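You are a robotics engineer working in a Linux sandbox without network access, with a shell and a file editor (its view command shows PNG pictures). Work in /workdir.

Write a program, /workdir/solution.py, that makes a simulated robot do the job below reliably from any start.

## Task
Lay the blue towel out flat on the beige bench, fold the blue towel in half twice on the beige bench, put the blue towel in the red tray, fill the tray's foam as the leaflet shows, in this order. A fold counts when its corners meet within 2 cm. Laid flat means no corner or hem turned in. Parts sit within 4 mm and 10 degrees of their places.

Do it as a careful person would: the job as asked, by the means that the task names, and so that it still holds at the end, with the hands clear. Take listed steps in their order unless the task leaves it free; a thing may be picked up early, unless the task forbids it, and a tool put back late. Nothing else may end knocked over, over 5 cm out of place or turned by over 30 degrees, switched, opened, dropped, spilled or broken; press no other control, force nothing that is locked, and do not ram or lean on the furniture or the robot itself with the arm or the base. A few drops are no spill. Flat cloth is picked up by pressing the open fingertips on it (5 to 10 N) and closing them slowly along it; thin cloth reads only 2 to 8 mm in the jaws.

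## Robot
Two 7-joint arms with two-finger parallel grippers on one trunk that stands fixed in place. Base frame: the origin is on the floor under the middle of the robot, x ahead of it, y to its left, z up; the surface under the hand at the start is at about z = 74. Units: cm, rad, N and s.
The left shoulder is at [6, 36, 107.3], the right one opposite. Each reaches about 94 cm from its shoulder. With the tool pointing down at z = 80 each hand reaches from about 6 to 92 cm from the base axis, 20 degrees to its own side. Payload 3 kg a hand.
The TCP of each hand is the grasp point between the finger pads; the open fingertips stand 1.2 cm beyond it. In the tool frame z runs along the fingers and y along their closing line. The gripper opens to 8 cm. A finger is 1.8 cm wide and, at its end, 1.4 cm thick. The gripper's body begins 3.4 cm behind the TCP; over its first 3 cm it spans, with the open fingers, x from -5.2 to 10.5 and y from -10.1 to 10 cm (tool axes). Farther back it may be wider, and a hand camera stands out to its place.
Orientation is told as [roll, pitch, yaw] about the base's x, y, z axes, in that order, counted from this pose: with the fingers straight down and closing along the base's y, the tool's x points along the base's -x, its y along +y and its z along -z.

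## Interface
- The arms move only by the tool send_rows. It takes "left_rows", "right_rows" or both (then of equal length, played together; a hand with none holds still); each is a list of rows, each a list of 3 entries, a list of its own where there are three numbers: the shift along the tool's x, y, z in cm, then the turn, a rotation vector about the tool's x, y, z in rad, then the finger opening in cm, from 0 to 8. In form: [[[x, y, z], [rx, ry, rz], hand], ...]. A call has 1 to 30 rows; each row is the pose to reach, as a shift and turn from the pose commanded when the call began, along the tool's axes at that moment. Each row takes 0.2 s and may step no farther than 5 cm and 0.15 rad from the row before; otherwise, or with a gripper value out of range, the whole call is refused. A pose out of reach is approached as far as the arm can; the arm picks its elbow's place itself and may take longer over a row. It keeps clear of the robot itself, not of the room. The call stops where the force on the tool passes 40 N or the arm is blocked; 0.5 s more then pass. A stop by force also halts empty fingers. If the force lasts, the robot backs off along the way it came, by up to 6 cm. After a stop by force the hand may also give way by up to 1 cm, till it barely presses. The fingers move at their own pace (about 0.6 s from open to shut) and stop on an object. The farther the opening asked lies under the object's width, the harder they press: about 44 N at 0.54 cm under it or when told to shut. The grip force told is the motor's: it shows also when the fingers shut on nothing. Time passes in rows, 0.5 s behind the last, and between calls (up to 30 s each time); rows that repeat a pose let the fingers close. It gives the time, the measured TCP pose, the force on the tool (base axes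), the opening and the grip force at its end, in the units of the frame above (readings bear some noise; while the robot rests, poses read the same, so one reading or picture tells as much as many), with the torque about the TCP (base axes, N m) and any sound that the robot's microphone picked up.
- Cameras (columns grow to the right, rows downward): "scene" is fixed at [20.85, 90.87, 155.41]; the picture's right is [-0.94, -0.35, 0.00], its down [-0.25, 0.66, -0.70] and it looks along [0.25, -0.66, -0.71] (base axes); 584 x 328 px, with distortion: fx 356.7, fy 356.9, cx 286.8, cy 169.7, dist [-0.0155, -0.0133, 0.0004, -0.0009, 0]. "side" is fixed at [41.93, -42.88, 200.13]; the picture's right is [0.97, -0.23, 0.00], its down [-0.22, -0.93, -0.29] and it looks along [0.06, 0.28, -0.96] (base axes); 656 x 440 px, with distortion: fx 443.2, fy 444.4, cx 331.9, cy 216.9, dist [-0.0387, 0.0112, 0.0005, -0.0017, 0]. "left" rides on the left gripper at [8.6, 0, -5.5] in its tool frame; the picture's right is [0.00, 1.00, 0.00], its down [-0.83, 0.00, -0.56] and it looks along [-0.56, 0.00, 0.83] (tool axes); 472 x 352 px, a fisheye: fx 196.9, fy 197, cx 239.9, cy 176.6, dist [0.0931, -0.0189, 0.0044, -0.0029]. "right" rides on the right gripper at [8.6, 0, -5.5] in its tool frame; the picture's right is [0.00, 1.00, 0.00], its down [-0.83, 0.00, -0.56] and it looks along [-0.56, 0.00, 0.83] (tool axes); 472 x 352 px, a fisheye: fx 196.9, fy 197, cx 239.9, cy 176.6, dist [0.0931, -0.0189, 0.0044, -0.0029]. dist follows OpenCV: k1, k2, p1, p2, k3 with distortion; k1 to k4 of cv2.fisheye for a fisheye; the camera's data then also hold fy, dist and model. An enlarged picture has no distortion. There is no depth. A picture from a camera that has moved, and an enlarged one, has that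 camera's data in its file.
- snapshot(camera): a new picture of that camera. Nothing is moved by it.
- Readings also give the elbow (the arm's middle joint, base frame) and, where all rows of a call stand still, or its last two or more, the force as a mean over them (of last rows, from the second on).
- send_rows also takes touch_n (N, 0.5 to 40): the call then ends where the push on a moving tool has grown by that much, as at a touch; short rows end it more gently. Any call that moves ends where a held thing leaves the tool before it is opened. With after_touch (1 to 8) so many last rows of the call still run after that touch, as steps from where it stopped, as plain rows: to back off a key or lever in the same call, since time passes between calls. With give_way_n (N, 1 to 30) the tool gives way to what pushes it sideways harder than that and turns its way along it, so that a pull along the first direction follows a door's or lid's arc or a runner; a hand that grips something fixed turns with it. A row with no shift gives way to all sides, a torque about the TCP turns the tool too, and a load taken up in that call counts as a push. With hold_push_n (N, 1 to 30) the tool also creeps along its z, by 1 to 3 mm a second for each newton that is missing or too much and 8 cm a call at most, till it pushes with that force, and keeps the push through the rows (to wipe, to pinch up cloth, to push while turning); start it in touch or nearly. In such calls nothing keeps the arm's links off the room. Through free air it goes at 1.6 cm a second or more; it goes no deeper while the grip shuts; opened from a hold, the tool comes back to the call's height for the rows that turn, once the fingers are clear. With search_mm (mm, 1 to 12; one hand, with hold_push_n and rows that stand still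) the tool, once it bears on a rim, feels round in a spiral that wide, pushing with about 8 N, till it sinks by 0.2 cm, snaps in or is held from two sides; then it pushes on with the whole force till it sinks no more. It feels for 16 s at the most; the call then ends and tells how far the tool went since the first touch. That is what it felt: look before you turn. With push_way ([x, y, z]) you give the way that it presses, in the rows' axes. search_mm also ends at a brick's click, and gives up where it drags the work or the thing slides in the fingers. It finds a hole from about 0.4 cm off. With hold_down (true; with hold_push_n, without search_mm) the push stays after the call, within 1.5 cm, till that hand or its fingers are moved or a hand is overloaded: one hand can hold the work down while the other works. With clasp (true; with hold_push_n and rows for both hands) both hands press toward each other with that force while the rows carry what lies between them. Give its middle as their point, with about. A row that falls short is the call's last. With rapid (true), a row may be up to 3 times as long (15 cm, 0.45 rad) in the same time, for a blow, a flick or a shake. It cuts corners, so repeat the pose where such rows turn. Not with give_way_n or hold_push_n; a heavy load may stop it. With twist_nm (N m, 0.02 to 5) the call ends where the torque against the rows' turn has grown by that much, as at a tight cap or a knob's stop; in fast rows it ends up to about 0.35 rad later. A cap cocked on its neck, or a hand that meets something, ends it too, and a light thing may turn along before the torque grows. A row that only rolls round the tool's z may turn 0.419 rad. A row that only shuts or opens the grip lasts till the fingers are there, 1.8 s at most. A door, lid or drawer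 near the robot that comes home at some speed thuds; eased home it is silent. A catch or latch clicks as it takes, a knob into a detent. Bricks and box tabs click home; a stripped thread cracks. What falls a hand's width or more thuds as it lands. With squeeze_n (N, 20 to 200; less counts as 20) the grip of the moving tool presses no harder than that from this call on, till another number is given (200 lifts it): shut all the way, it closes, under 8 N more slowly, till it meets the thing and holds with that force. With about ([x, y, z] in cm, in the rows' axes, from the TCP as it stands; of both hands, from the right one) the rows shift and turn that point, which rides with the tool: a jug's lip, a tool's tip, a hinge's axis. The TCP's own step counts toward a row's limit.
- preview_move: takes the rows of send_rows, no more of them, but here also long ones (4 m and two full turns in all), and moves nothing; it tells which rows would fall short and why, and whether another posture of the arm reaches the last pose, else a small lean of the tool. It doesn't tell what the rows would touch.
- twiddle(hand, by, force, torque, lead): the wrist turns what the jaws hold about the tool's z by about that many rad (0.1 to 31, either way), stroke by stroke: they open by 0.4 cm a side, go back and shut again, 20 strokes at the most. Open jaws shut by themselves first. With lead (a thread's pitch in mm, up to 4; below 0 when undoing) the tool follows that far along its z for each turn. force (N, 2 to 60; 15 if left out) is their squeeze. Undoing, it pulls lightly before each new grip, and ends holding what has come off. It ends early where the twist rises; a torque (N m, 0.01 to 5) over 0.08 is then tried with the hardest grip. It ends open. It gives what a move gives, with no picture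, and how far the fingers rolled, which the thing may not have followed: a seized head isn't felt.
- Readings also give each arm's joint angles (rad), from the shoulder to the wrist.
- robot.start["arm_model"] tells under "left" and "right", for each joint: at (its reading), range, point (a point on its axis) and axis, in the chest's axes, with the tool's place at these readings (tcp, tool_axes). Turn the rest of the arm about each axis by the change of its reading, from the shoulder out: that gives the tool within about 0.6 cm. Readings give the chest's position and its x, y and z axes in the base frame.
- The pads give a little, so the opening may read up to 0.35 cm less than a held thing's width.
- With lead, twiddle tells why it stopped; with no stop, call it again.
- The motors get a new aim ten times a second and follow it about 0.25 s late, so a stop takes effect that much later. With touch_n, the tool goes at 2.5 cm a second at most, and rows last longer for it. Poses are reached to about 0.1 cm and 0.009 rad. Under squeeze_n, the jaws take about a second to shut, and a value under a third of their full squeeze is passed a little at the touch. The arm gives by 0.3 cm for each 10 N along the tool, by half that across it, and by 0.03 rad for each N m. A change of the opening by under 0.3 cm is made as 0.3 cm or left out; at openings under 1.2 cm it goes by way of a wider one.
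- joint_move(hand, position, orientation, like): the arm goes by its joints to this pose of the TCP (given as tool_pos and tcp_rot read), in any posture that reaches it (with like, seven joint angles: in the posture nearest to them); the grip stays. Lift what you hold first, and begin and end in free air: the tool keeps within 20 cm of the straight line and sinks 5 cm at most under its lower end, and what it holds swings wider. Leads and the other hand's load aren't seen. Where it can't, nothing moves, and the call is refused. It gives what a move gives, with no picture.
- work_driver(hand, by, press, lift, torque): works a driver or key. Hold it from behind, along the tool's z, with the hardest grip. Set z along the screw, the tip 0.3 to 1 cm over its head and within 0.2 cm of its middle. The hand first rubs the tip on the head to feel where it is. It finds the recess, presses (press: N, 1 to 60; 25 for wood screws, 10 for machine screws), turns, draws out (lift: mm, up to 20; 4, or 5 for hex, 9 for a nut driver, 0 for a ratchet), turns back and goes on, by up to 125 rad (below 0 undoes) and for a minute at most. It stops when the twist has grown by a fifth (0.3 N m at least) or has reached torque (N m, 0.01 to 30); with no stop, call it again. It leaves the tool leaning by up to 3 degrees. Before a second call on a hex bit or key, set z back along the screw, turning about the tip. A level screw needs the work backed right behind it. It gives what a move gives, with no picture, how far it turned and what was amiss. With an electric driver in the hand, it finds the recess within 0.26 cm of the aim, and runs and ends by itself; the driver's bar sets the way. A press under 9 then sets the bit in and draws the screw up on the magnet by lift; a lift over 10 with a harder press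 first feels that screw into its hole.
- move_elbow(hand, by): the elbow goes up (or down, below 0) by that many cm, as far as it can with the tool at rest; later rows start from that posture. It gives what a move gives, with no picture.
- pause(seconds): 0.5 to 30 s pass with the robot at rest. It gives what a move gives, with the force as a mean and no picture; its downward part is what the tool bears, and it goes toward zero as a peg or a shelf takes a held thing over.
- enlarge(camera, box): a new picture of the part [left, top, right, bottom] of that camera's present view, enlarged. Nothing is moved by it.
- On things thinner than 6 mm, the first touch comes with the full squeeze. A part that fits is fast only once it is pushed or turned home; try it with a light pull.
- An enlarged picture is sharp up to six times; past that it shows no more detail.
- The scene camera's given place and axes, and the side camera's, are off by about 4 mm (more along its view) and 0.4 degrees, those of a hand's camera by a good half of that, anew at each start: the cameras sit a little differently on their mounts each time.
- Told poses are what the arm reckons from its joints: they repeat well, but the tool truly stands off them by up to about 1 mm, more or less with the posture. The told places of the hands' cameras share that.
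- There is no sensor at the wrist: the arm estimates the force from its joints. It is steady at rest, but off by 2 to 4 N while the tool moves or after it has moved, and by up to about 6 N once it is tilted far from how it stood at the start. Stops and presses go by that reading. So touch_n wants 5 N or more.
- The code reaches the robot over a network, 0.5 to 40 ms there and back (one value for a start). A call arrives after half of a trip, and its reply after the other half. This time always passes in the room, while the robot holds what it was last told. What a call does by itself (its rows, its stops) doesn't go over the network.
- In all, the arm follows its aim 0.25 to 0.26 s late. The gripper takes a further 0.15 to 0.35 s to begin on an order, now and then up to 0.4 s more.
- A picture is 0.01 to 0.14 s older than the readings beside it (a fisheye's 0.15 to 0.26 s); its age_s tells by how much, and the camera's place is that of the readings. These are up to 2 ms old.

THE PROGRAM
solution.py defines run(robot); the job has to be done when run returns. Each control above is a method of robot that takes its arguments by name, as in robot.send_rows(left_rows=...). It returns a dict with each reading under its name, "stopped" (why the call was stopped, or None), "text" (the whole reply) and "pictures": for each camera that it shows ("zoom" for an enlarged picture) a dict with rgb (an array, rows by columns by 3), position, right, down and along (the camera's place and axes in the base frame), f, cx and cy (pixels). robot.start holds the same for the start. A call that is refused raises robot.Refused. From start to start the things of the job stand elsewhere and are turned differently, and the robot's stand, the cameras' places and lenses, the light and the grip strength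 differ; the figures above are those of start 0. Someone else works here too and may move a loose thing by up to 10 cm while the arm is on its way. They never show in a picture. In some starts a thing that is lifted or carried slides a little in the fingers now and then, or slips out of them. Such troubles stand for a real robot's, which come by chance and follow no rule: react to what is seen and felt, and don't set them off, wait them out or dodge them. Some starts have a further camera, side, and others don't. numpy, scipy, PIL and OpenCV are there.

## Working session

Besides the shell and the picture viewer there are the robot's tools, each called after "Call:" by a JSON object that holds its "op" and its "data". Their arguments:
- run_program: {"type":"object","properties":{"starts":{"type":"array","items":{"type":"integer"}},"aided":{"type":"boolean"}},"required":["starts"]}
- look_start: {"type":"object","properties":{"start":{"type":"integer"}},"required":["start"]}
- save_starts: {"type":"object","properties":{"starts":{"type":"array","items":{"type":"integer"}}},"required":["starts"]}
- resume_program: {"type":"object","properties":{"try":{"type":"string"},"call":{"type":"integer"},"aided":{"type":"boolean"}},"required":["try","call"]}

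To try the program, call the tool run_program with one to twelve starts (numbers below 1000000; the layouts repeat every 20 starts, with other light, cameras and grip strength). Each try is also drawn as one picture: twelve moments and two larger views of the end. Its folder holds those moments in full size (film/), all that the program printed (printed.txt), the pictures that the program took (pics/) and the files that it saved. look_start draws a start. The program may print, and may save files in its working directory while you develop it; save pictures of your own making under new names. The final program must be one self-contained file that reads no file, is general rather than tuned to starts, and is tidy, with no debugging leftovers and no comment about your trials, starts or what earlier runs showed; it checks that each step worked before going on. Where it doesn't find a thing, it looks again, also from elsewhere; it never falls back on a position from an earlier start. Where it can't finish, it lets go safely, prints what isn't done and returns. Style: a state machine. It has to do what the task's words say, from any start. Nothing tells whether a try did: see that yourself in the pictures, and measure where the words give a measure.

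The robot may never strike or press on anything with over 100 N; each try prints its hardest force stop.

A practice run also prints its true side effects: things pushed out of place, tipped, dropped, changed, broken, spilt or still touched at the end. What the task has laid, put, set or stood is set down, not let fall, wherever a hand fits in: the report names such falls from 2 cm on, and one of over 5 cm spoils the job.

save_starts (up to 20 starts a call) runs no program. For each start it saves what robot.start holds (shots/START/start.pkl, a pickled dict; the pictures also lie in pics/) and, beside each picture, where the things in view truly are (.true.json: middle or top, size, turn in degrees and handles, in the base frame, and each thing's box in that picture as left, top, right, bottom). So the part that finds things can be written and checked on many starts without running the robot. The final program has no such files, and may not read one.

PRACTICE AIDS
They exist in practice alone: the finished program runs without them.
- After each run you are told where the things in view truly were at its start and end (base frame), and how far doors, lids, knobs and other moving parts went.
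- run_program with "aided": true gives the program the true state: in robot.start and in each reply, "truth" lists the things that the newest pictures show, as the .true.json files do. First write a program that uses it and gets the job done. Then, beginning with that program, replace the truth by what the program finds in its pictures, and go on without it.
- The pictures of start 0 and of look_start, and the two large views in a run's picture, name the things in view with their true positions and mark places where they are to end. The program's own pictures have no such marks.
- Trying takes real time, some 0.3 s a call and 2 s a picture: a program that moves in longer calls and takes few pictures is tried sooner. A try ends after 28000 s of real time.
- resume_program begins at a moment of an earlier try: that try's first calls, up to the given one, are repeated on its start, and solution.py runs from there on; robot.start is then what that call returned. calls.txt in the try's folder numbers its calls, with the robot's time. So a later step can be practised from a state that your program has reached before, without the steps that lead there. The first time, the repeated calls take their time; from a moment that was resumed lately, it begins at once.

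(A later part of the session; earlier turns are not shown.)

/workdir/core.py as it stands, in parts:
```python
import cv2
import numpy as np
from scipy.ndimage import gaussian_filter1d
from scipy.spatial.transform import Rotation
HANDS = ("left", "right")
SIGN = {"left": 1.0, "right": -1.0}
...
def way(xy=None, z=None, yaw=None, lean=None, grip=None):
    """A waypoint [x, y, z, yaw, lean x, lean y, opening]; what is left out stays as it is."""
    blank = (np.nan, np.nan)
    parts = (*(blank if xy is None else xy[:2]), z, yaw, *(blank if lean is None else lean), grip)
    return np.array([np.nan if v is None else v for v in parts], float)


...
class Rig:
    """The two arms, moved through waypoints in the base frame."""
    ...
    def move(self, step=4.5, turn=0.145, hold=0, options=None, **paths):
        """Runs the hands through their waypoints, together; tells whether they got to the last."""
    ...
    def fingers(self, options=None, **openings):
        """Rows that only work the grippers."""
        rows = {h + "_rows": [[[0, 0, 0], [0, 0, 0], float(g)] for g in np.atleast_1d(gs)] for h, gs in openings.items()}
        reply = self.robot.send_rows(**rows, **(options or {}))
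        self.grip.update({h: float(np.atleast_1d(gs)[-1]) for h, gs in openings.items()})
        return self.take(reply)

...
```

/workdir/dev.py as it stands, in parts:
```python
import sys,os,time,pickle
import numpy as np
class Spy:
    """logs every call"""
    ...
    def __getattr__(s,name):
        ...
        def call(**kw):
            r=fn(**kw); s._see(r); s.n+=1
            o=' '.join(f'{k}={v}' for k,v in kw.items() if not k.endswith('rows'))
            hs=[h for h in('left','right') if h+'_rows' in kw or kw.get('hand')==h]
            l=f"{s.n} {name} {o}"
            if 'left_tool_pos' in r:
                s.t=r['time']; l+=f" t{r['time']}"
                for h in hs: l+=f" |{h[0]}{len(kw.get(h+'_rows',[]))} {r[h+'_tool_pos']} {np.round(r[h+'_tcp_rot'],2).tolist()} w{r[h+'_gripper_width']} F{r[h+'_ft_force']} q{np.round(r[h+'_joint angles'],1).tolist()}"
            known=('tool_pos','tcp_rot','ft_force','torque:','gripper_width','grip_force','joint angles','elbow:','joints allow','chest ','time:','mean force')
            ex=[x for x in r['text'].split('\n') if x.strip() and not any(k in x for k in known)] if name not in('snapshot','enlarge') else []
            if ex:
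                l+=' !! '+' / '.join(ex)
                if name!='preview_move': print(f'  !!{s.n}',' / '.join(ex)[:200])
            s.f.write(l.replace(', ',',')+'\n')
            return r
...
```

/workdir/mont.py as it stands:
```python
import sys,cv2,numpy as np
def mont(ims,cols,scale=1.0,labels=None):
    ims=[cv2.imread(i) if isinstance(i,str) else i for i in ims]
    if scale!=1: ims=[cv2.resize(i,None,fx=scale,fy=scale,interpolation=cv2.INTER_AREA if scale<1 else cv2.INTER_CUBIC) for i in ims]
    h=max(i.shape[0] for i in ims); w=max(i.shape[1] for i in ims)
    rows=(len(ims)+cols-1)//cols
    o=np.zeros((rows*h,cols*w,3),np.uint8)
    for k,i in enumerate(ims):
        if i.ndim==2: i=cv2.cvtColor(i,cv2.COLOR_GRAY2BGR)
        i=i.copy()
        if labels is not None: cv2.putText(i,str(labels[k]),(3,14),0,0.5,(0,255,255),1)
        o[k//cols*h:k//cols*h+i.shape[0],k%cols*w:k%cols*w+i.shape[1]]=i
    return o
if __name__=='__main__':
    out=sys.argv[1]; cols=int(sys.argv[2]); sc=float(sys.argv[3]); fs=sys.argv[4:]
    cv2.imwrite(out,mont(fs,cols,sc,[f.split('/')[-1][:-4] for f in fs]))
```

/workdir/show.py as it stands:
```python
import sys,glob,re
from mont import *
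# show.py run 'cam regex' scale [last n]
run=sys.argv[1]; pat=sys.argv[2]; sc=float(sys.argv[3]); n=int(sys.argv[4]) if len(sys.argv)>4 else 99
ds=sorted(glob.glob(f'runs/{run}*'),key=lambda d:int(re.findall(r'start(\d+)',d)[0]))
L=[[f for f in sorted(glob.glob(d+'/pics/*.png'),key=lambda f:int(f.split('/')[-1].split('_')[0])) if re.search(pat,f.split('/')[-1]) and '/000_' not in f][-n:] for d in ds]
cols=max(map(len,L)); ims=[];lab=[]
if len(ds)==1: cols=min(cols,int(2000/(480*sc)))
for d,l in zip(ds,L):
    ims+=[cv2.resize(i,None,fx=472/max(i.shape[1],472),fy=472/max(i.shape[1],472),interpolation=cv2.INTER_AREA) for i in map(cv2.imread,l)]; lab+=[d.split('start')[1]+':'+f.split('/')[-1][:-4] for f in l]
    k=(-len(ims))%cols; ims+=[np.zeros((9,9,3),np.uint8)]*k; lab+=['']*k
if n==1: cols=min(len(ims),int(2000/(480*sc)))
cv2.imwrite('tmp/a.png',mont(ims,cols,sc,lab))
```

Call:
{"op": "run_program", "data": {"starts": [9,29,49,69,89,109], "aided": true}}

```text
start 9: the program ran to its end; ended at 95 s after 68 calls; force stops 3, the hardest at 40 N; side effects: none; picture: runs/010_start9/film.png
truly, at the start (base frame, cm): blue towel middle [56.9, -1.4, 75.9], its own corners [[58.7, 2.0, 74.1], [67.2, -2.4, 74.2], [65.4, -10.9, 74.1], [44.0, 2.2, 74.1]], 34% lying open; beige bench top [59.7, -2.0, 74.0], turned -90.0 degrees; red tray top [63.0, -34.0, 74.4], turned -90.0 degrees; grease tin middle [57.8, 25.6, 75.8], turned -157.0 degrees; oil bottle middle [48.2, 29.6, 78.3], turned -91.0 degrees; threadlock bottle middle [42.2, 29.5, 77.5], turned 86.0 degrees; bit case middle [46.3, 21.5, 76.1], turned 142.0 degrees; earplug case middle [57.8, 42.5, 76.0], turned -165.0 degrees; air coupling middle [57.5, 14.9, 76.1], turned -167.0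 degrees; red tray middle [56.5, -34.0, 75.5], turned -90.0 degrees; leaflet middle [76.4, 36.5, 88.3], turned -90.0 degrees
truly, at the end (base frame, cm): blue towel middle [50.8, -3.1, 74.3], its own corners [[63.2, 16.4, 74.3], [69.2, -16.6, 74.1], [37.0, -21.9, 74.1], [37.3, 5.4, 74.3]], 89% lying open; beige bench top [59.7, -2.0, 74.0], turned -90.0 degrees; red tray top [63.5, -34.8, 74.4], turned -88.0 degrees; grease tin middle [57.8, 25.6, 75.8], turned -157.0 degrees; oil bottle middle [48.2, 29.6, 78.3], turned -91.0 degrees; threadlock bottle middle [42.2, 29.5, 77.5], turned 86.0 degrees; bit case middle [46.3, 21.5, 76.1], turned 142.0 degrees; earplug case middle [57.8, 42.5, 76.0], turned -165.0 degrees; air coupling middle [57.5, 14.9, 76.1], turned -167.0 degrees; leaflet middle [76.4, 36.5, 88.3], turned -90.0 degrees

start 29: the program ran to its end; ended at 91 s after 67 calls; force stops 2, the hardest at 40 N; side effects: none; picture: runs/010_start29/film.png
truly, at the start (base frame, cm): blue towel middle [56.9, -1.4, 75.9], its own corners [[58.7, 2.0, 74.1], [67.2, -2.4, 74.2], [65.4, -10.9, 74.1], [44.0, 2.2, 74.1]], 34% lying open; beige bench top [59.7, -2.0, 74.0], turned -90.0 degrees; red tray top [63.0, -34.0, 74.4], turned -90.0 degrees; grease tin middle [57.8, 25.6, 75.8], turned -157.0 degrees; oil bottle middle [48.2, 29.6, 78.3], turned -91.0 degrees; threadlock bottle middle [42.2, 29.5, 77.5], turned 86.0 degrees; bit case middle [46.3, 21.5, 76.1], turned 142.0 degrees; earplug case middle [57.8, 42.5, 76.0], turned -165.0 degrees; air coupling middle [57.5, 14.9, 76.1], turned -167.0 degrees; red tray middle [56.5, -34.0, 75.5], turned -90.0 degrees; leaflet middle [76.4, 36.5, 88.3], turned -90.0 degrees
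truly, at the end (base frame, cm): blue towel middle [53.7, -10.6, 74.7], its own corners [[62.0, 9.6, 74.2], [61.1, -23.7, 74.1], [58.2, -25.4, 74.8], [36.7, -10.4, 74.1]], 54% lying open; beige bench top [59.7, -2.0, 74.0], turned -90.0 degrees; red tray top [63.0, -37.1, 74.4], turned -90.0 degrees; grease tin middle [57.8, 25.6, 75.8], turned -157.0 degrees; oil bottle middle [48.2, 29.6, 78.3], turned -91.0 degrees; threadlock bottle middle [42.2, 29.5, 77.5], turned 86.0 degrees; bit case middle [46.3, 21.5, 76.1], turned 142.0 degrees; earplug case middle [57.8, 42.5, 76.0], turned -165.0 degrees; air coupling middle [57.5, 14.9, 76.1], turned -167.0 degrees; leaflet middle [76.4, 36.5, 88.3], turned -90.0 degrees; red tray middle [56.5, -37.0, 75.5], turned -90.0 degrees

start 49: the program ran to its end; ended at 108 s after 70 calls; force stops 13, the hardest at 63 N; side effects: none; picture: runs/010_start49/film.png
truly, at the start (base frame, cm): blue towel middle [56.9, -1.5, 75.9], its own corners [[58.7, 1.9, 74.1], [67.2, -2.4, 74.2], [65.4, -10.9, 74.1], [44.0, 2.2, 74.1]], 34% lying open; beige bench top [59.7, -2.0, 74.0], turned -90.0 degrees; red tray top [63.0, -34.0, 74.4], turned -90.0 degrees; grease tin middle [57.8, 25.6, 75.8], turned -157.0 degrees; oil bottle middle [48.3, 29.6, 78.3], turned -91.0 degrees; threadlock bottle middle [42.2, 29.5, 77.5], turned 86.0 degrees; bit case middle [46.3, 21.5, 76.1], turned 142.0 degrees; earplug case middle [57.9, 42.5, 76.0], turned -165.0 degrees; air coupling middle [57.5, 14.8, 76.1], turned -167.0 degrees; leaflet middle [76.4, 36.5, 88.3], turned -90.0 degrees; red tray middle [56.5, -34.0, 75.5], turned -90.0 degrees
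truly, at the end (base frame, cm): blue towel middle [59.1, -12.6, 75.4], its own corners [[61.9, 0.1, 75.2], [68.3, -14.5, 75.7], [38.7, -12.5, 76.9], [64.7, -13.5, 75.4]], 26% lying open; beige bench top [59.7, -2.0, 74.0], turned -90.0 degrees; red tray top [63.0, -27.9, 74.5], turned -91.0 degrees; grease tin middle [57.8, 25.6, 75.8], turned -157.0 degrees; oil bottle middle [48.3, 29.6, 78.3], turned -91.0 degrees; threadlock bottle middle [42.2, 29.5, 77.5], turned 86.0 degrees; bit case middle [46.3, 21.5, 76.1], turned 142.0 degrees; earplug case middle [57.9, 42.5, 76.0], turned -165.0 degrees; air coupling middle [57.5, 14.8, 76.1], turned -167.0 degrees; red tray middle [56.5, -27.9, 75.6], turned -91.0 degrees; leaflet middle [76.4, 36.5, 88.3], turned -90.0 degrees

start 69: the program ran to its end; ended at 97 s after 66 calls; force stops 12, the hardest at 60 N; side effects: none; picture: runs/010_start69/film.png
truly, at the start (base frame, cm): blue towel middle [56.9, -1.4, 75.9], its own corners [[58.7, 2.0, 74.1], [67.2, -2.4, 74.2], [65.4, -10.9, 74.1], [44.0, 2.2, 74.1]], 34% lying open; beige bench top [59.7, -2.0, 74.0], turned -90.0 degrees; red tray top [63.0, -34.0, 74.4], turned -90.0 degrees; grease tin middle [57.8, 25.6, 75.8], turned -157.0 degrees; oil bottle middle [48.2, 29.6, 78.3], turned -91.0 degrees; threadlock bottle middle [42.2, 29.5, 77.5], turned 86.0 degrees; bit case middle [46.3, 21.5, 76.1], turned 142.0 degrees; earplug case middle [57.8, 42.5, 76.0], turned -165.0 degrees; air coupling middle [57.5, 14.9, 76.1], turned -167.0 degrees; red tray middle [56.5, -34.0, 75.5], turned -90.0 degrees; leaflet middle [76.4, 36.5, 88.3], turned -90.0 degrees
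truly, at the end (base frame, cm): blue towel middle [58.8, -16.9, 75.3], its own corners [[61.7, 0.2, 74.3], [59.9, -23.6, 76.4], [38.9, -20.1, 74.2], [62.3, -17.8, 74.1]], 33% lying open; beige bench top [59.7, -2.0, 74.0], turned -90.0 degrees; red tray top [63.1, -34.1, 74.4], turned -90.0 degrees; grease tin middle [57.8, 25.6, 75.8], turned -157.0 degrees; oil bottle middle [48.2, 29.6, 78.3], turned -91.0 degrees; threadlock bottle middle [42.2, 29.5, 77.5], turned 86.0 degrees; bit case middle [46.3, 21.5, 76.1], turned 142.0 degrees; earplug case middle [57.8, 42.5, 76.0], turned -165.0 degrees; air coupling middle [57.5, 14.9, 76.1], turned -167.0 degrees; red tray middle [56.6, -34.1, 75.5], turned -90.0 degrees; leaflet middle [76.4, 36.5, 88.3], turned -90.0 degrees

start 89: the program ran to its end; ended at 92 s after 67 calls; force stops 12, the hardest at 58 N; side effects: none; picture: runs/010_start89/film.png
truly, at the start (base frame, cm): blue towel middle [56.9, -1.5, 75.9], its own corners [[58.7, 1.9, 74.1], [67.2, -2.4, 74.2], [65.4, -10.9, 74.1], [44.0, 2.2, 74.1]], 34% lying open; beige bench top [59.7, -2.0, 74.0], turned -90.0 degrees; red tray top [63.0, -34.0, 74.4], turned -90.0 degrees; grease tin middle [57.8, 25.6, 75.8], turned -157.0 degrees; oil bottle middle [48.3, 29.6, 78.3], turned -91.0 degrees; threadlock bottle middle [42.2, 29.5, 77.5], turned 86.0 degrees; bit case middle [46.3, 21.5, 76.1], turned 142.0 degrees; earplug case middle [57.9, 42.5, 76.0], turned -165.0 degrees; air coupling middle [57.5, 14.8, 76.1], turned -167.0 degrees; red tray middle [56.5, -34.0, 75.5], turned -90.0 degrees; leaflet middle [76.4, 36.5, 88.3], turned -90.0 degrees
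truly, at the end (base frame, cm): blue towel middle [54.4, 7.5, 75.8], its own corners [[58.4, 3.9, 74.1], [61.0, -1.9, 75.9], [52.4, 1.7, 75.0], [56.7, 12.0, 74.2]], 20% lying open; beige bench top [59.7, -2.0, 74.0], turned -90.0 degrees; red tray top [63.6, -35.0, 74.4], turned -88.0 degrees; grease tin middle [57.8, 25.6, 75.8], turned -157.0 degrees; oil bottle middle [48.3, 29.6, 78.3], turned -91.0 degrees; threadlock bottle middle [42.2, 29.5, 77.5], turned 86.0 degrees; bit case middle [46.3, 21.5, 76.1], turned 142.0 degrees; earplug case middle [57.9, 42.5, 76.0], turned -165.0 degrees; air coupling middle [57.5, 14.8, 76.1], turned -167.0 degrees; leaflet middle [76.4, 36.5, 88.3], turned -90.0 degrees

start 109: the program ran to its end; ended at 97 s after 69 calls; force stops 5, the hardest at 52 N; side effects: none; picture: runs/010_start109/film.png
truly, at the start (base frame, cm): blue towel middle [56.9, -1.5, 75.9], its own corners [[58.7, 1.9, 74.1], [67.2, -2.4, 74.2], [65.4, -10.9, 74.1], [44.0, 2.2, 74.1]], 34% lying open; beige bench top [59.7, -2.0, 74.0], turned -90.0 degrees; red tray top [63.0, -34.0, 74.4], turned -90.0 degrees; grease tin middle [57.8, 25.6, 75.8], turned -157.0 degrees; oil bottle middle [48.3, 29.6, 78.3], turned -91.0 degrees; threadlock bottle middle [42.2, 29.5, 77.5], turned 86.0 degrees; bit case middle [46.3, 21.5, 76.1], turned 142.0 degrees; earplug case middle [57.9, 42.5, 76.0], turned -165.0 degrees; air coupling middle [57.5, 14.8, 76.1], turned -167.0 degrees; leaflet middle [76.4, 36.5, 88.3], turned -90.0 degrees; red tray middle [56.5, -34.0, 75.5], turned -90.0 degrees
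truly, at the end (base frame, cm): blue towel middle [54.6, 7.6, 75.8], its own corners [[57.9, 3.3, 74.1], [64.3, 1.0, 75.3], [59.0, 1.9, 78.1], [56.0, 13.5, 74.1]], 17% lying open; beige bench top [59.7, -2.0, 74.0], turned -90.0 degrees; red tray top [63.6, -34.8, 74.4], turned -88.0 degrees; grease tin middle [57.8, 25.6, 75.8], turned -157.0 degrees; oil bottle middle [48.3, 29.6, 78.3], turned -91.0 degrees; threadlock bottle middle [42.2, 29.5, 77.5], turned 86.0 degrees; bit case middle [46.3, 21.5, 76.1], turned 142.0 degrees; earplug case middle [57.9, 42.5, 76.0], turned -165.0 degrees; air coupling middle [54.8, 17.3, 75.1], turned 26.0 degrees; leaflet middle [76.4, 36.5, 88.3], turned -90.0 degrees
```

```bash
cd /workdir; for s in 9 49 109; do echo "=== $s"; sed 's/np.float64//g; s/(the readings are from after the stop); the commanded pose is now the measured one//; s/the force on the tool passed its limit at//' runs/010_start$s/log.txt | cut -c1-170 | head -26; done; grep -n -B2 '!!' runs/010_start49/calls.log | head -8 | cut -c1-420
```

```text
=== 9
{'lay': 'side', 'f': 'side', 't0': 0, 't1': 0, 'z': 76.6, 'f2': 'perp'}
[heap] #2 t2/3 (22.8 24.5 0.1) (31.2 20.1 0.2) (29.5 11.6 0.1) (8.0 24.7 0.1) 0.34 top 5.5
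   pressed [((75.46), (6.1))] shut [(1.01, (75.47))] again [1.01] lifted [0.21]
moved [ 0.74173619 -5.4791319 ]
   pressed [((75.37), (2.7))] shut [(0.4, (75.36))] lifted [0.23]
  !!16 left hand out of reach, approached as far as the arm can: row 1 (row 1: the arm would meet the other arm; short by 1.6 cm and 0.105 rad)
[hang] #17 t28/69 (22.9 24.6 0.1) (31.2 20.3 0.1) (30.0 8.3 13.3) (11.1 18.9 10.5) 0.31 top 15.5
   W 28.8 f 1.5
[laid] #30 t45/128 (27.2 38.9 0.3) (33.1 5.8 0.1) (2.0 1.0 0.1) (3.0 28.1 0.1) 0.85 top 2.6
[flat] #33 t52/144 (27.2 38.9 0.3) (33.2 5.9 0.1) (1.4 0.5 0.2) (1.6 29.7 0.2) 0.9 top 2.4
  !!35 stops so far: 1, the hardest at 40 N / stopped in row 4 (right hand):  40 N 
   pressed [((75.49), (1.3)), ((75.54), (1.3))]  !!36 stops so far: 2, the hardest at 40 N / stopped in row 5 (right hand):  40 N 
 shut [(0.45, (75.46)), (0.49, (75.42))]  !!37 stops so far: 2, the hardest at 40 N
 lifted [0.0, 0.0]
W 23.380000000000003
  !!38 stops so far: 2, the hardest at 40 N
  !!39 stops so far: 2, the hardest at 40 N
  !!40 stops so far: 2, the hardest at 40 N
  !!41 stops so far: 2, the hardest at 40 N
  !!42 stops so far: 2, the hardest at 40 N
  !!43 stops so far: 2, the hardest at 40 N
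  !!44 stops so far: 2, the hardest at 40 N
  !!45 stops so far: 2, the hardest at 40 N
  !!46 stops so far: 2, the hardest at 40 N
  !!47 stops so far: 2, the hardest at 40 N
   W 27.0 f 1.4
=== 49
{'lay': 'perp', 'f': 'perp', 't0': 0, 't1': 0, 'z': 79, 'f2': 'perp'}
[heap] #2 t2/3 (22.8 24.4 0.1) (31.2 20.1 0.2) (29.5 11.6 0.1) (8.0 24.7 0.1) 0.34 top 5.5
   pressed [((75.32), (1.5))] shut [(0.23, (75.33))] lifted [0.23]
moved [-1.46273444 -4.11724265]
   pressed [((75.42), (11.8))] shut [(0.03, (75.44))] lifted [0.0]
[hang] #16 t30/72 (25.9 25.0 0.3) (23.3 3.3 3.5) (23.8 4.3 34.1) (24.4 2.3 6.8) 0.17 top 35.2
   W 31.2 f 0.4
[laid] #29 t46/125 (25.5 21.6 0.8) (33.2 5.2 1.7) (4.3 0.2 0.5) (30.0 6.0 2.2) 0.33 top 4.4
[flat] #32 t52/141 (25.5 21.6 0.8) (33.3 5.1 1.7) (2.4 0.6 0.2) (30.0 6.0 2.3) 0.33 top 4.4
  !!34 left hand out of reach, approached as far as the arm can: row 3 (row 3: joint 7 at its end (1 is at the shoulder); short by 0.9 cm and 0.087 rad)
  !!35 left hand out of reach, approached as far as the arm can: row 21 (row 21: joint 2, 7 at its end (1 is at the shoulder); short by 0.8 cm and 0.0 rad) / stops so far
   pressed [((77.18), (-1.7)), ((78.18), (1.9))]  !!36 left hand out of reach, approached as far as the arm can: row 1 (row 1: joint 7 at its end (1 is at the shoulder); 
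 shut [(2.94, (77.12)), (2.99, (78.15))]  !!37 stops so far: 1, the hardest at 57 N
 again [0.0, 0.0]  !!38 stops so far: 1, the hardest at 57 N
 lifted [0.0, 0.0]
W 6.860000000000001
  !!39 left hand out of reach, approached as far as the arm can: row 10 (row 10: the arm would meet the other arm; short by 1.1 cm and 0.0 rad) / stops so far: 2, the har
  !!40 left hand out of reach, approached as far as the arm can: row 2 (row 2: the arm would meet the other arm; short by 2.6 cm and 0.0 rad) / right hand out of reach, a
  !!41 left hand out of reach, approached as far as the arm can: row 2 (row 2: the arm would meet the other arm; short by 1.7 cm and 0.0 rad) / right hand out of reach, a
  !!42 left hand out of reach, approached as far as the arm can: row 2 (row 2: the arm would meet the other arm; short by 1.2 cm and 0.0 rad) / right hand out of reach, a
  !!43 left hand out of reach, approached as far as the arm can: row 2 (row 2: the arm would meet the other arm; short by 2.2 cm and 0.0 rad) / right hand out of reach, a
  !!44 left hand out of reach, approached as far as the arm can: row 2 (row 2: the arm would meet the other arm; short by 2.1 cm and 0.0 rad) / right hand out of reach, a
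  !!45 left hand out of reach, approached as far as the arm can: row 2 (row 2: the arm would meet the other arm; short by 1.4 cm and 0.0 rad) / right hand out of reach, a
  !!46 stops so far: 9, the hardest at 59 N / stopped in row 2 (right hand):  57 N (the readings are from after the stop) (hand on the other arm); the commanded pose 
  !!47 stops so far: 10, the hardest at 59 N / stopped in row 2 (left hand):  44 N (the readings are from after the stop) (hand on the other arm); the commanded pose 
  !!48 stops so far: 11, the hardest at 59 N / stopped in row 2 (left hand):  48 N (the readings are from after the stop) (hand on the other arm); the commanded pose 
=== 109
{'lay': 'anti', 'f': 'side', 't0': -0.4, 't1': 0.5, 'z': 76.6, 'f2': 'par'}
[heap] #2 t2/3 (22.8 24.4 0.1) (31.2 20.1 0.2) (29.5 11.6 0.1) (8.0 24.7 0.1) 0.34 top 5.5
   pressed [((75.44), (7.9))] shut [(0.0, (75.45))] lifted [0.0]
  !!8 left hand out of reach, approached as far as the arm can: row 6 (row 6: the arm would meet the other arm; short by 0.7 cm and 0.017 rad)
moved [ 1.08766715 -0.48104311]
  !!10 left hand out of reach, approached as far as the arm can: row 1 (row 1: the arm would meet the other arm; short by 3.5 cm and 0.017 rad)
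  !!11 left hand out of reach, approached as far as the arm can: row 2 (row 2: the arm would meet the other arm; short by 1.1 cm and 0.0 rad)
   pressed [((96.73), (-0.4))]  !!12 left hand out of reach, approached as far as the arm can: row 1 (row 1: the arm would meet the robot's body; short by 2.5 cm and 0.0 
 shut [(2.67, (96.73))] again [0.0]  !!14 left hand out of reach, approached as far as the arm can: row 1 (row 1: the arm would meet the other arm; short by 1.4 cm and 0.
 lifted [0.0]
  !!15 left hand out of reach, approached as far as the arm can: row 1 (row 1: the arm would meet the other arm; short by 3.4 cm and 0.0 rad)
  !!16 left hand out of reach, approached as far as the arm can: row 1 (row 1: the arm would meet the other arm; short by 2.1 cm and 0.017 rad)
[hang] #17 t20/29 (22.8 24.5 0.1) (31.2 20.1 0.3) (28.8 10.3 0.1) (8.0 24.7 0.1) 0.34 top 5.5
   W 28.8 f 2.0
[laid] #30 t37/45 (22.8 24.5 0.1) (31.2 20.1 0.3) (28.8 10.3 0.1) (8.0 24.7 0.1) 0.34 top 5.5
[flat] #33 t42/50 (22.8 24.5 0.1) (31.2 20.1 0.3) (28.8 10.3 0.1) (8.0 24.7 0.1) 0.34 top 5.5
   pressed [((75.7), (10.0)), ((76.49), (11.1))] shut [(0.82, (75.78)), (0.0, (75.88))] again [0.82, 0.0] lifted [0.23, 0.0]
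W 10.479999999999999
  !!39 stops so far: 1, the hardest at 52 N / stopped in row 9 (left hand):  52 N (the readings are from after the stop) (hand on the other arm); the commanded pose i
  !!40 stops so far: 2, the hardest at 52 N / stopped in row 2 (left hand):  52 N (the readings are from after the stop) (hand on the other arm); the commanded pose i
  !!41 stops so far: 3, the hardest at 52 N / stopped in row 2 (left hand):  46 N (the readings are from after the stop) (hand on the other arm); the commanded pose i
  !!42 stops so far: 4, the hardest at 52 N / stopped in row 2 (left hand):  40 N (the readings are from after the stop) (hand on the other arm); the commanded pose i
  !!43 stops so far: 4, the hardest at 52 N
  !!44 stops so far: 5, the hardest at 52 N / stopped in row 2 (left hand):  44 N (the readings are from after the stop) (hand on the other arm); the commanded pose i
  !!45 stops so far: 5, the hardest at 52 N
  !!46 stops so far: 5, the hardest at 52 N
32-32 enlarge camera=right box=[151,36,329,210]
33-33 send_rows  t58.4 |l30 [65.92,-11.36,93.43] [0.0,-0.0,2.0] w3.56 F[-1.4,-0.8,0.6] q[0.5,0.9,0.3,1.1,-0.2,1.2,-3.5] |r30 [42.67,-19.6,93.66] [0.03,0.01,1.09] w3.64 F[1.2,-0.3,-2.4] q[-0.0,-0.2,0.5,2.7,0.2,0.7,-0.8]
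34:34 send_rows  t60.3 |l7 [67.55,-14.32,92.13] [-0.0,-0.0,1.66] w3.56 F[-1.2,0.0,0.2] q[0.3,1.4,1.4,0.7,-1.4,1.6,-3.6] |r7 [41.28,-21.26,92.09] [0.0,0.0,1.2] w3.64 F[2.1,1.7,-0.2] q[-0.0,-0.2,0.4,2.8,0.2,0.6,-0.9] !! left hand out of reach,approached as far as the arm can: row 3 (row 3: joint 7 at its end (1 is at the shoulder); short by 0.9 cm and 0.087 rad)
35:35 send_rows  t65.0 |l23 [67.28,-14.13,77.18] [-0.01,-0.0,1.66] w3.56 F[-1.2,-1.3,-1.7] q[0.2,1.7,1.5,0.7,-1.6,1.4,-3.6] |r23 [41.39,-21.23,78.18] [-0.02,0.01,1.19] w3.64 F[1.5,-0.1,1.9] q[0.1,0.3,0.2,2.7,-0.5,0.2,-0.4] !! left hand out of reach,approached as far as the arm can: row 21 (row 21: joint 2,7 at its end (1 is at the shoulder); short by 0.8 cm and 0.0 rad) / stops so far: 1,the hardest at 57 N / stopped
36:36 send_rows hold_push_n=8 t66.2 |l9 [67.18,-14.38,77.12] [-0.01,-0.0,1.66] w2.94 F[-0.6,-0.9,-0.4] q[0.3,1.7,1.5,0.7,-1.6,1.4,-3.6] |r9 [41.5,-21.25,78.15] [-0.01,0.01,1.19] w2.99 F[-0.7,0.1,5.8] q[0.1,0.3,0.2,2.7,-0.5,0.2,-0.4] !! left hand out of reach,approached as far as the arm can: row 1 (row 1: joint 7 at its end (1 is at the shoulder); short by 0.7 cm and 0.0 rad) / stops so far: 1,the hardest at 57 N
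37:37 send_rows  t67.5 |l1 [67.18,-14.38,77.12] [-0.01,-0.0,1.66] w0.0 F[-0.4,-0.6,-0.2] q[0.3,1.7,1.5,0.7,-1.6,1.4,-3.6] |r1 [41.67,-21.24,78.14] [-0.02,0.0,1.19] w0.0 F[2.8,-1.4,2.8] q[0.1,0.3,0.2,2.7,-0.5,0.2,-0.4] !! stops so far: 1,the hardest at 57 N
38:38 send_rows  t69.0 |l1 [67.4,-14.42,78.53] [-0.01,-0.0,1.66] w0.0 F[-1.5,-1.1,-0.8] q[0.3,1.7,1.5,0.7,-1.6,1.4,-3.6] |r1 [41.57,-21.28,78.44] [-0.02,0.0,1.19] w0.0 F[0.3,2.3,0.0] q[0.1,0.3,0.2,2.7,-0.5,0.2,-0.4] !! stops so far: 1,the hardest at 57 N
39:39 send_rows  t71.4 |l13 [51.29,-5.28,80.75] [0.0,-0.0,1.7] w0.0 F[-0.1,0.1,1.0] q[-0.4,1.4,1.3,1.9,-1.4,1.3,-3.1] |r13 [38.4,-12.24,80.79] [-0.04,-0.01,1.25] w0.0 F[1.1,1.1,-0.3] q[0.2,0.2,0.3,2.7,-0.4,0.2,-0.3] !! left hand out of reach,approached as far as the arm can: row 10 (row 10: the arm would meet the other arm; short by 1.1 cm and 0.0 rad) / stops so far: 2,the hardest at 57 N / stopped in row 10 (right 
```

```bash
cd /workdir; python3 show.py 010 'zoom|scene' 0.55
```

```text
(no output)
```

View /workdir/tmp/a.png

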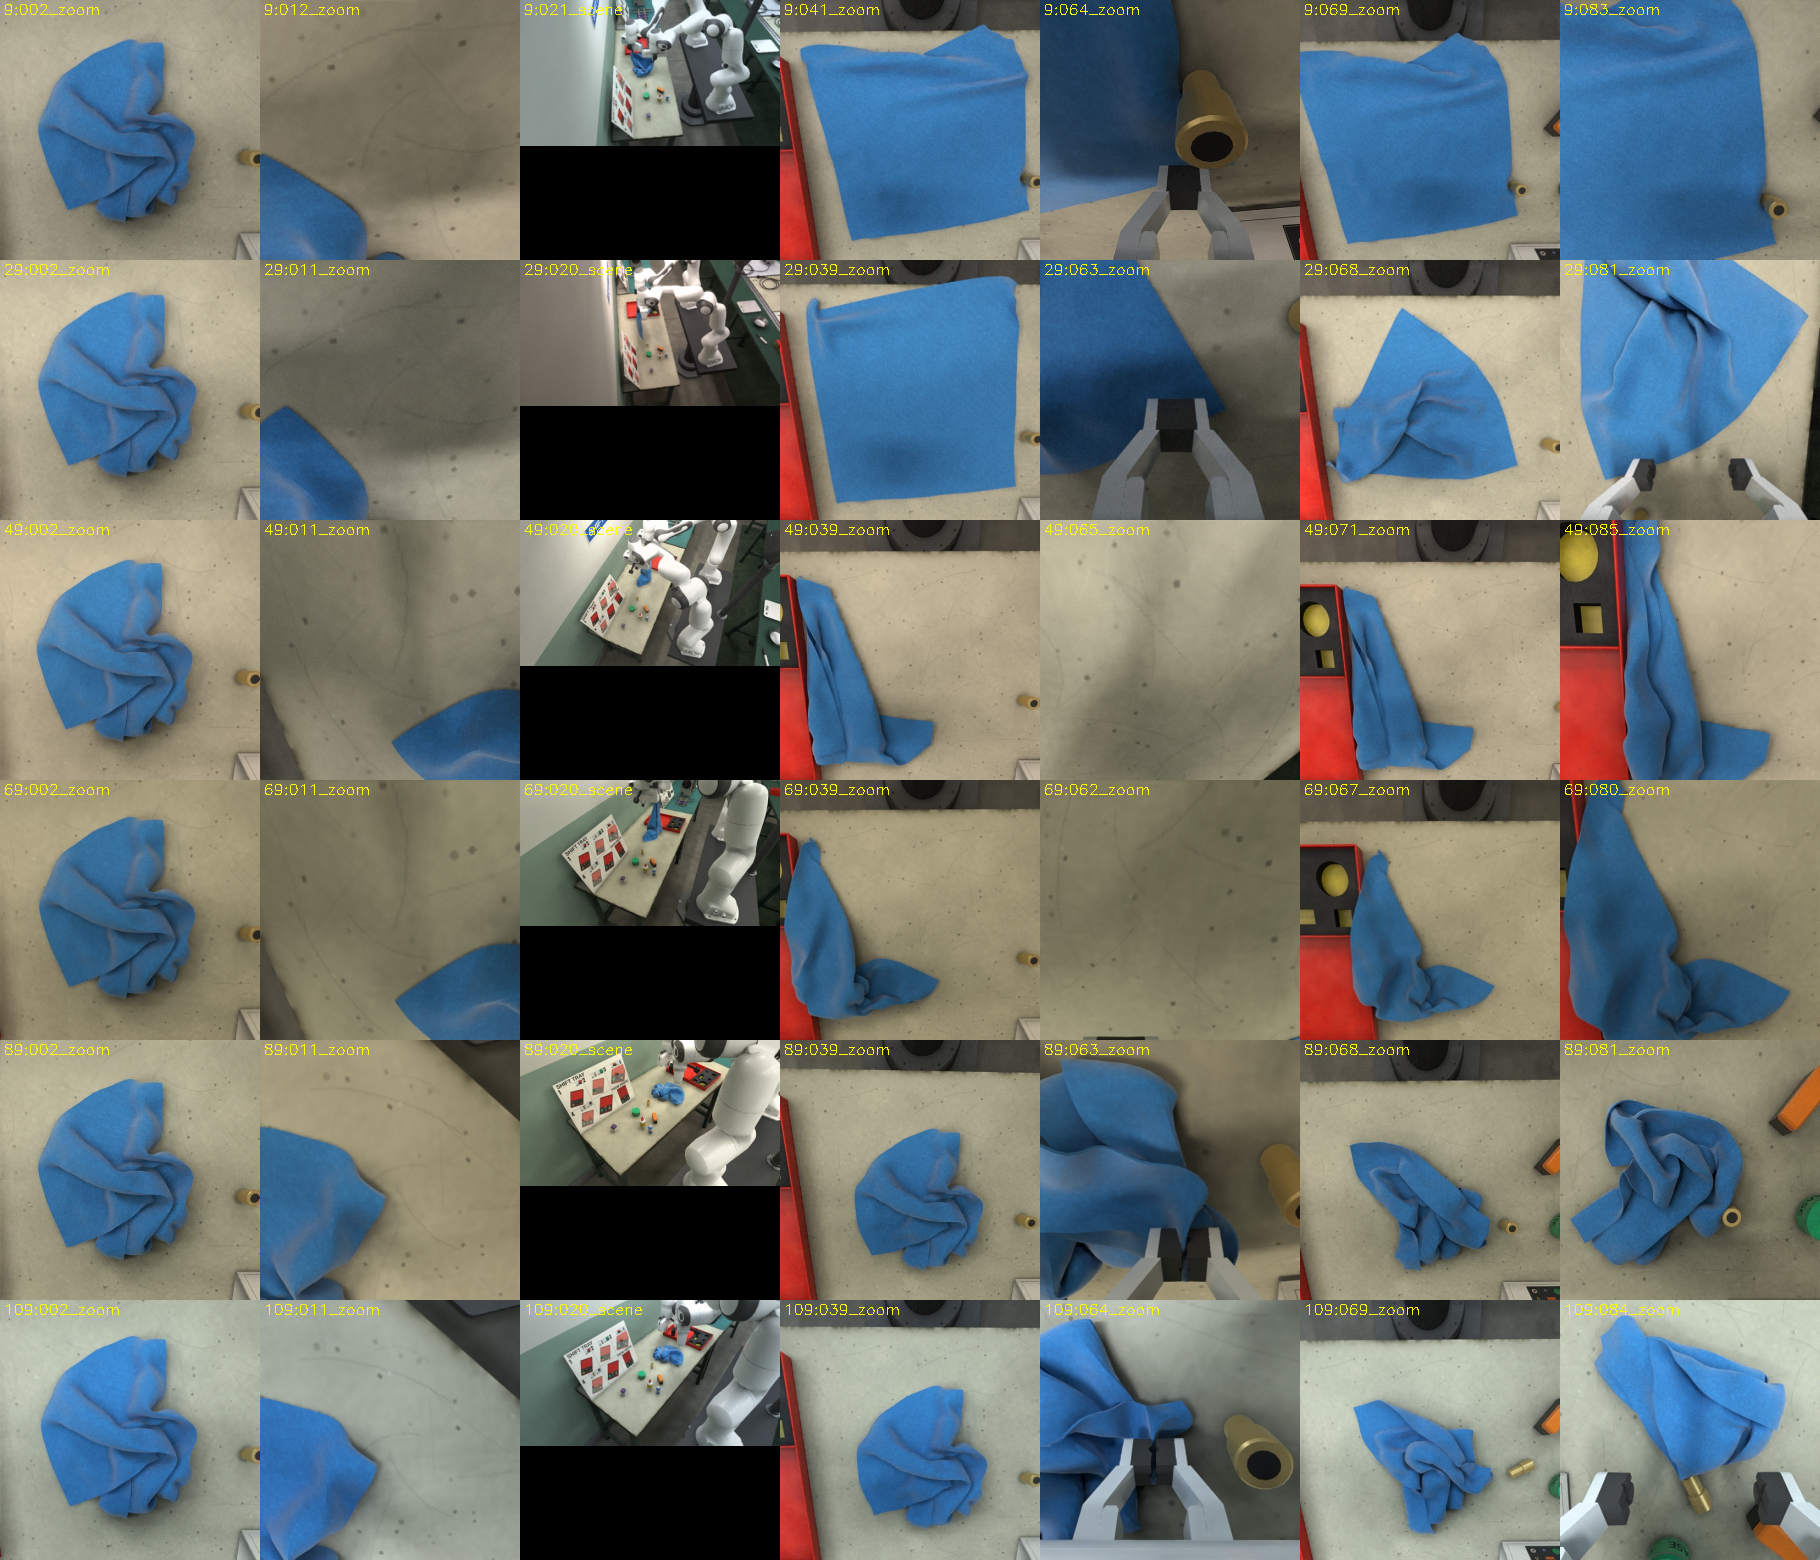

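```bash
cd /workdir; sed -n '3,8p;14,17p;34,36p' runs/010_start9/calls.log | cut -c1-330; echo; sed -n '3,8p' runs/010_start109/calls.log | cut -c1-300; echo;  sed 's/np.float64//g' runs/010_start29/log.txt | grep -v 'stops so far: [0-9], the hardest at 40 N$' | cut -c1-170 | head -20; grep -m2 'stopped in' runs/010_start29/calls.log | cut -c1-330
```

```text
3 send_rows  t6.2 |r17 [62.88,-10.5,76.94] [0.0,0.0,1.92] w3.41 F[1.6,0.8,-0.8] q[0.1,0.7,0.3,1.9,-0.4,0.6,-1.3]
4 send_rows  t7.6 |r4 [62.91,-10.38,75.46] [0.0,0.0,1.92] w3.41 F[-1.0,-0.8,6.1] q[0.1,0.8,0.3,1.9,-0.4,0.6,-1.3]
5 send_rows hold_push_n=8 t9.9 |r9 [61.56,-11.09,75.47] [-0.0,-0.0,1.92] w1.01 F[4.3,1.2,8.4] q[0.1,0.7,0.3,1.9,-0.4,0.5,-1.2]
6 send_rows  t10.6 |r1 [61.56,-11.09,75.47] [-0.0,-0.0,1.92] w1.01 F[4.3,1.2,8.4] q[0.1,0.7,0.3,1.9,-0.4,0.5,-1.2]
7 send_rows  t11.8 |r3 [61.3,-11.18,78.03] [0.0,-0.0,1.92] w0.21 F[0.7,0.9,-0.1] q[0.1,0.7,0.3,2.0,-0.4,0.6,-1.3]
8 send_rows  t13.7 |r7 [66.83,-11.73,82.06] [0.0,-0.0,1.02] w0.2 F[-1.4,0.7,-0.6] q[0.2,0.7,0.2,1.8,-0.2,0.7,-0.5]
14 send_rows  t26.0 |l3 [48.63,-1.58,78.07] [-0.0,-0.0,1.57] w0.23 F[0.7,0.1,-0.8] q[1.2,0.6,-0.5,2.1,0.6,0.5,1.9]
15 send_rows  t27.1 |l3 [48.7,-1.52,88.05] [-0.0,-0.0,1.57] w0.23 F[-0.2,0.6,-0.8] q[1.3,0.4,-0.6,2.1,0.4,0.7,2.0] |r3 [66.8,-11.75,87.91] [0.0,-0.0,1.01] w0.2 F[0.1,0.2,-0.8] q[0.2,0.6,0.2,1.8,-0.1,0.8,-0.6]
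16 send_rows  t28.2 |l11 [49.05,-1.38,88.6] [-0.0,-0.0,1.54] w0.23 F[0.0,0.2,-0.2] q[1.3,0.4,-0.6,2.1,0.4,0.7,2.0] |r11 [66.15,-12.24,89.89] [0.0,0.0,0.92] w0.2 F[1.7,0.6,-1.0] q[0.1,0.5,0.3,1.8,-0.2,0.8,-0.4] !! left hand out of reach,approached as far as the arm can: row 1 (row 1: the arm would meet the other arm; short by 1.6
17 snapshot camera=scene
34 send_rows  t54.5 |l11 [36.89,5.38,77.04] [0.0,0.0,-0.17] w3.42 F[0.3,-0.6,0.1] q[1.8,0.6,-0.9,2.5,1.2,0.5,-0.2] |r11 [38.89,-19.19,76.95] [0.0,0.0,0.07] w3.37 F[-0.1,1.0,-0.3] q[0.2,0.3,0.2,2.7,-0.5,0.1,0.8]
35 send_rows  t56.2 |l4 [36.97,5.44,75.49] [0.0,0.0,-0.17] w3.42 F[-0.5,-0.5,1.3] q[1.8,0.7,-0.8,2.4,1.2,0.5,-0.2] |r4 [38.94,-19.33,75.54] [0.0,0.0,0.06] w3.37 F[1.2,1.2,1.3] q[0.2,0.4,0.1,2.7,-0.6,0.1,0.8] !! stops so far: 1,the hardest at 40 N / stopped in row 4 (right hand): the force on the tool passed its limit at 40 N (th
36 send_rows hold_push_n=8 t57.5 |l9 [36.96,4.67,75.46] [0.01,0.01,-0.17] w0.45 F[-2.1,0.7,4.3] q[1.8,0.7,-0.8,2.4,1.2,0.5,-0.2] |r9 [38.9,-18.6,75.42] [-0.0,0.0,0.07] w0.49 F[3.0,-0.4,4.7] q[0.2,0.4,0.1,2.7,-0.6,0.1,0.8] !! stops so far: 2,the hardest at 40 N / stopped in row 5 (right hand): the force on the tool passed its lim

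3 send_rows  t5.1 |r12 [62.54,-9.34,77.18] [-0.0,-0.0,1.14] w3.2 F[-0.6,0.6,-0.7] q[0.3,0.7,0.2,1.9,-0.2,0.6,-0.5]
4 send_rows  t6.5 |r4 [62.58,-9.35,75.44] [-0.0,-0.0,1.14] w3.2 F[-3.2,0.0,7.9] q[0.3,0.7,0.2,1.9,-0.2,0.5,-0.5]
5 send_rows hold_push_n=8 t8.8 |r9 [61.97,-10.61,75.45] [-0.01,-0.0,1.14] w0.0 F[0.8,4.6,7.6] q[0.2,0.7,0.2,1.9,-0.2,0.5,-0.5]
6 send_rows  t9.9 |r3 [61.77,-10.89,77.91] [-0.0,0.0,1.14] w0.0 F[0.4,0.4,-0.9] q[0.2,0.7,0.2,2.0,-0.2,0.5,-0.6]
7 send_rows  t11.9 |r7 [66.33,-11.41,82.09] [0.0,-0.0,0.22] w0.0 F[-0.2,-0.1,-1.9] q[0.4,0.7,0.0,1.8,-0.0,0.7,0.2]
8 send_rows  t13.6 |l11 [45.41,4.78,97.21] [0.0,-0.0,0.59] w3.17 F[-0.7,-0.2,-0.3] q[0.2,0.0,0.4,2.3,-0.0,0.8,1.3] !! left hand out of reach,approached as far as the arm can: row 6 (row 6: the arm would meet the other arm; short by 0.7 cm and 0.017 rad)

{'lay': 'side', 'f': 'side', 't0': 0, 't1': 0.45, 'z': 76.6, 'f2': 'par'}
[heap] #2 t2/3 (22.8 24.5 0.1) (31.2 20.1 0.2) (29.5 11.6 0.1) (8.0 24.7 0.1) 0.34 top 5.5
   pressed [((75.41), (4.8))] shut [(0.23, (75.43))] lifted [0.21]
moved [-0.57882002 -5.4707967 ]
   pressed [((75.4), (7.4))] shut [(0.19, (75.4))] lifted [0.19]
[hang] #16 t27/63 (25.6 33.7 5.6) (28.8 1.7 4.9) (22.8 6.2 32.2) (21.9 29.7 33.1) 0.22 top 34.8
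   W 28.8 f 4.6
[laid] #29 t43/112 (30.8 36.8 0.5) (34.5 3.4 0.1) (2.4 3.3 0.1) (0.2 32.4 0.1) 0.96 top 1.5
[flat] #32 t48/124 (30.8 36.8 0.4) (34.2 3.4 0.1) (1.0 2.6 0.2) (-0.9 33.0 0.1) 0.97 top 2.0
  !!34 stops so far: 1, the hardest at 40 N / stopped in row 4 (left hand): the force on the tool passed its limit at 40 N (the readings are from after the stop); the com
   pressed [((75.53), (2.6)), ((75.52), (0.7))]  !!35 stops so far: 2, the hardest at 40 N / stopped in row 4 (right hand): the force on the tool passed its limit at 40 N
 lifted [0.0, 0.25]
W 24.840000000000003
   W 28.4 f 2.8
[up] #50 t67/188 (26.1 32.8 0.3) (27.2 -0.2 0.1) (1.6 4.5 15.4) (-2.9 21.7 -3.8) 0.74 top 17.8
[down] #52 t70/207 (25.8 32.7 0.2) (27.2 -0.2 0.1) (23.9 1.3 1.8) (0.8 12.2 0.1) 0.55 top 3.4
[fold1] #56 t76/221 (25.8 32.7 0.2) (27.2 -0.2 0.1) (25.4 -2.6 1.0) (0.8 12.1 0.1) 0.55 top 3.4
strip [ 0.47968679 -2.82156202] [28.65500708 32.38371682]
 lifted [0.0]
[up2] #62 t86/241 (26.0 32.1 0.2) (25.1 -1.2 0.1) (22.2 -2.9 0.8) (0.8 12.1 0.1) 0.54 top 3.6
34 send_rows  t52.0 |l4 [35.77,7.68,75.53] [-0.0,-0.0,-0.22] w3.38 F[-0.8,-0.5,2.6] q[1.2,0.4,-0.3,2.6,0.8,0.2,-0.0] |r4 [38.83,-18.05,75.52] [0.0,0.0,-0.35] w3.36 F[0.0,-0.1,0.7] q[0.4,0.4,0.0,2.7,-0.2,0.1,1.0] !! stops so far: 1,the hardest at 40 N / stopped in row 4 (left hand): the force on the tool passed its limit at 40 N 
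35 send_rows hold_push_n=8 t53.2 |l9 [35.57,6.91,75.43] [0.0,0.0,-0.22] w1.39 F[-0.2,-1.8,2.1] q[1.3,0.4,-0.3,2.6,0.8,0.2,-0.0] |r9 [39.0,-17.86,75.44] [-0.0,0.0,-0.35] w1.03 F[0.0,0.0,1.5] q[0.4,0.4,0.0,2.7,-0.2,0.1,1.0] !! stops so far: 2,the hardest at 40 N / stopped in row 4 (right hand): the force on the tool passed its lim
```

```bash
cd /workdir; python3 - <<'E'
import re
s=open('dev.py').read()
s=s.replace("'time:','mean force')","'time:','mean force','stops so far')")
s=s.replace("print(f'  !!{s.n}',' / '.join(ex)[:200])","print(f'  !!{s.n}',re.sub(r' out of reach, approached as far as the arm can| \\(the readings are from after the stop\\)|; the commanded pose is now the measured one|the force on the tool passed its| \\(1 is at the shoulder\\)','',' / '.join(ex))[:150])")
s=s.replace("import sys,os","import re,sys,os").replace("import numpy as np","import numpy as np\nnp.set_printoptions(precision=2,suppress=True,legacy='1.25',linewidth=200)")
open('dev.py','w').write(s)
E
cat > solution.py <<'E'
import sys
sys.path.insert(0,'/workdir')
from core import *
from dev import Spy
def run(robot):
    r=Spy(robot); b=Rig(r); edge,ty=r.edge,r.ty; v=r.no//20
    Y={'left':ty+(29 if r.no%20!=9 else 33),'right':ty+3.5}
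    yaws={h:0. if v%2==0 else -SIGN[h]*np.pi/2 for h in HANDS}
    b.move(**{h:[way((edge+15,Y[h]),100,yaws[h],(0,0),4),way((edge+3,Y[h]),88),way(z=77)] for h in HANDS})
    print(b.joints)
    for step,z,F in((.8,75.15,8),(.3,75.15,8),(.15,75.2,8),(.15,75.2,5),(.15,75.2,0),(.15,75.05,0)):
        b.move(**{h:way((edge+3,Y[h]),75.9,grip=4) for h in HANDS})
        ok=b.move(step=step,hold=2,**{h:way(z=z) for h in HANDS}); print(step,z,F,ok,[(round(b.pos[h][2],2),b.force[h][2]) for h in HANDS],end=' ')
        b.fingers(options=dict(hold_push_n=F) if F else {},**{h:[4,0] for h in HANDS}); print([(round(b.pos[h][2],2),b.force[h][2],b.width[h]) for h in HANDS],r.t)
        b.move(**{h:way(z=77) for h in HANDS})
    print(b.joints)
    for t in(0,.3):
        for z in(84,92):
            print(t,z,b.move(**{h:way((edge+3,Y[h]),z,lean=(0,t)) for h in HANDS}),b.joints)
    print(b.move(**{h:way((edge+22,Y[h]),88,lean=(0,.3)) for h in HANDS}),b.joints)
E
```

```text
(no output)
```

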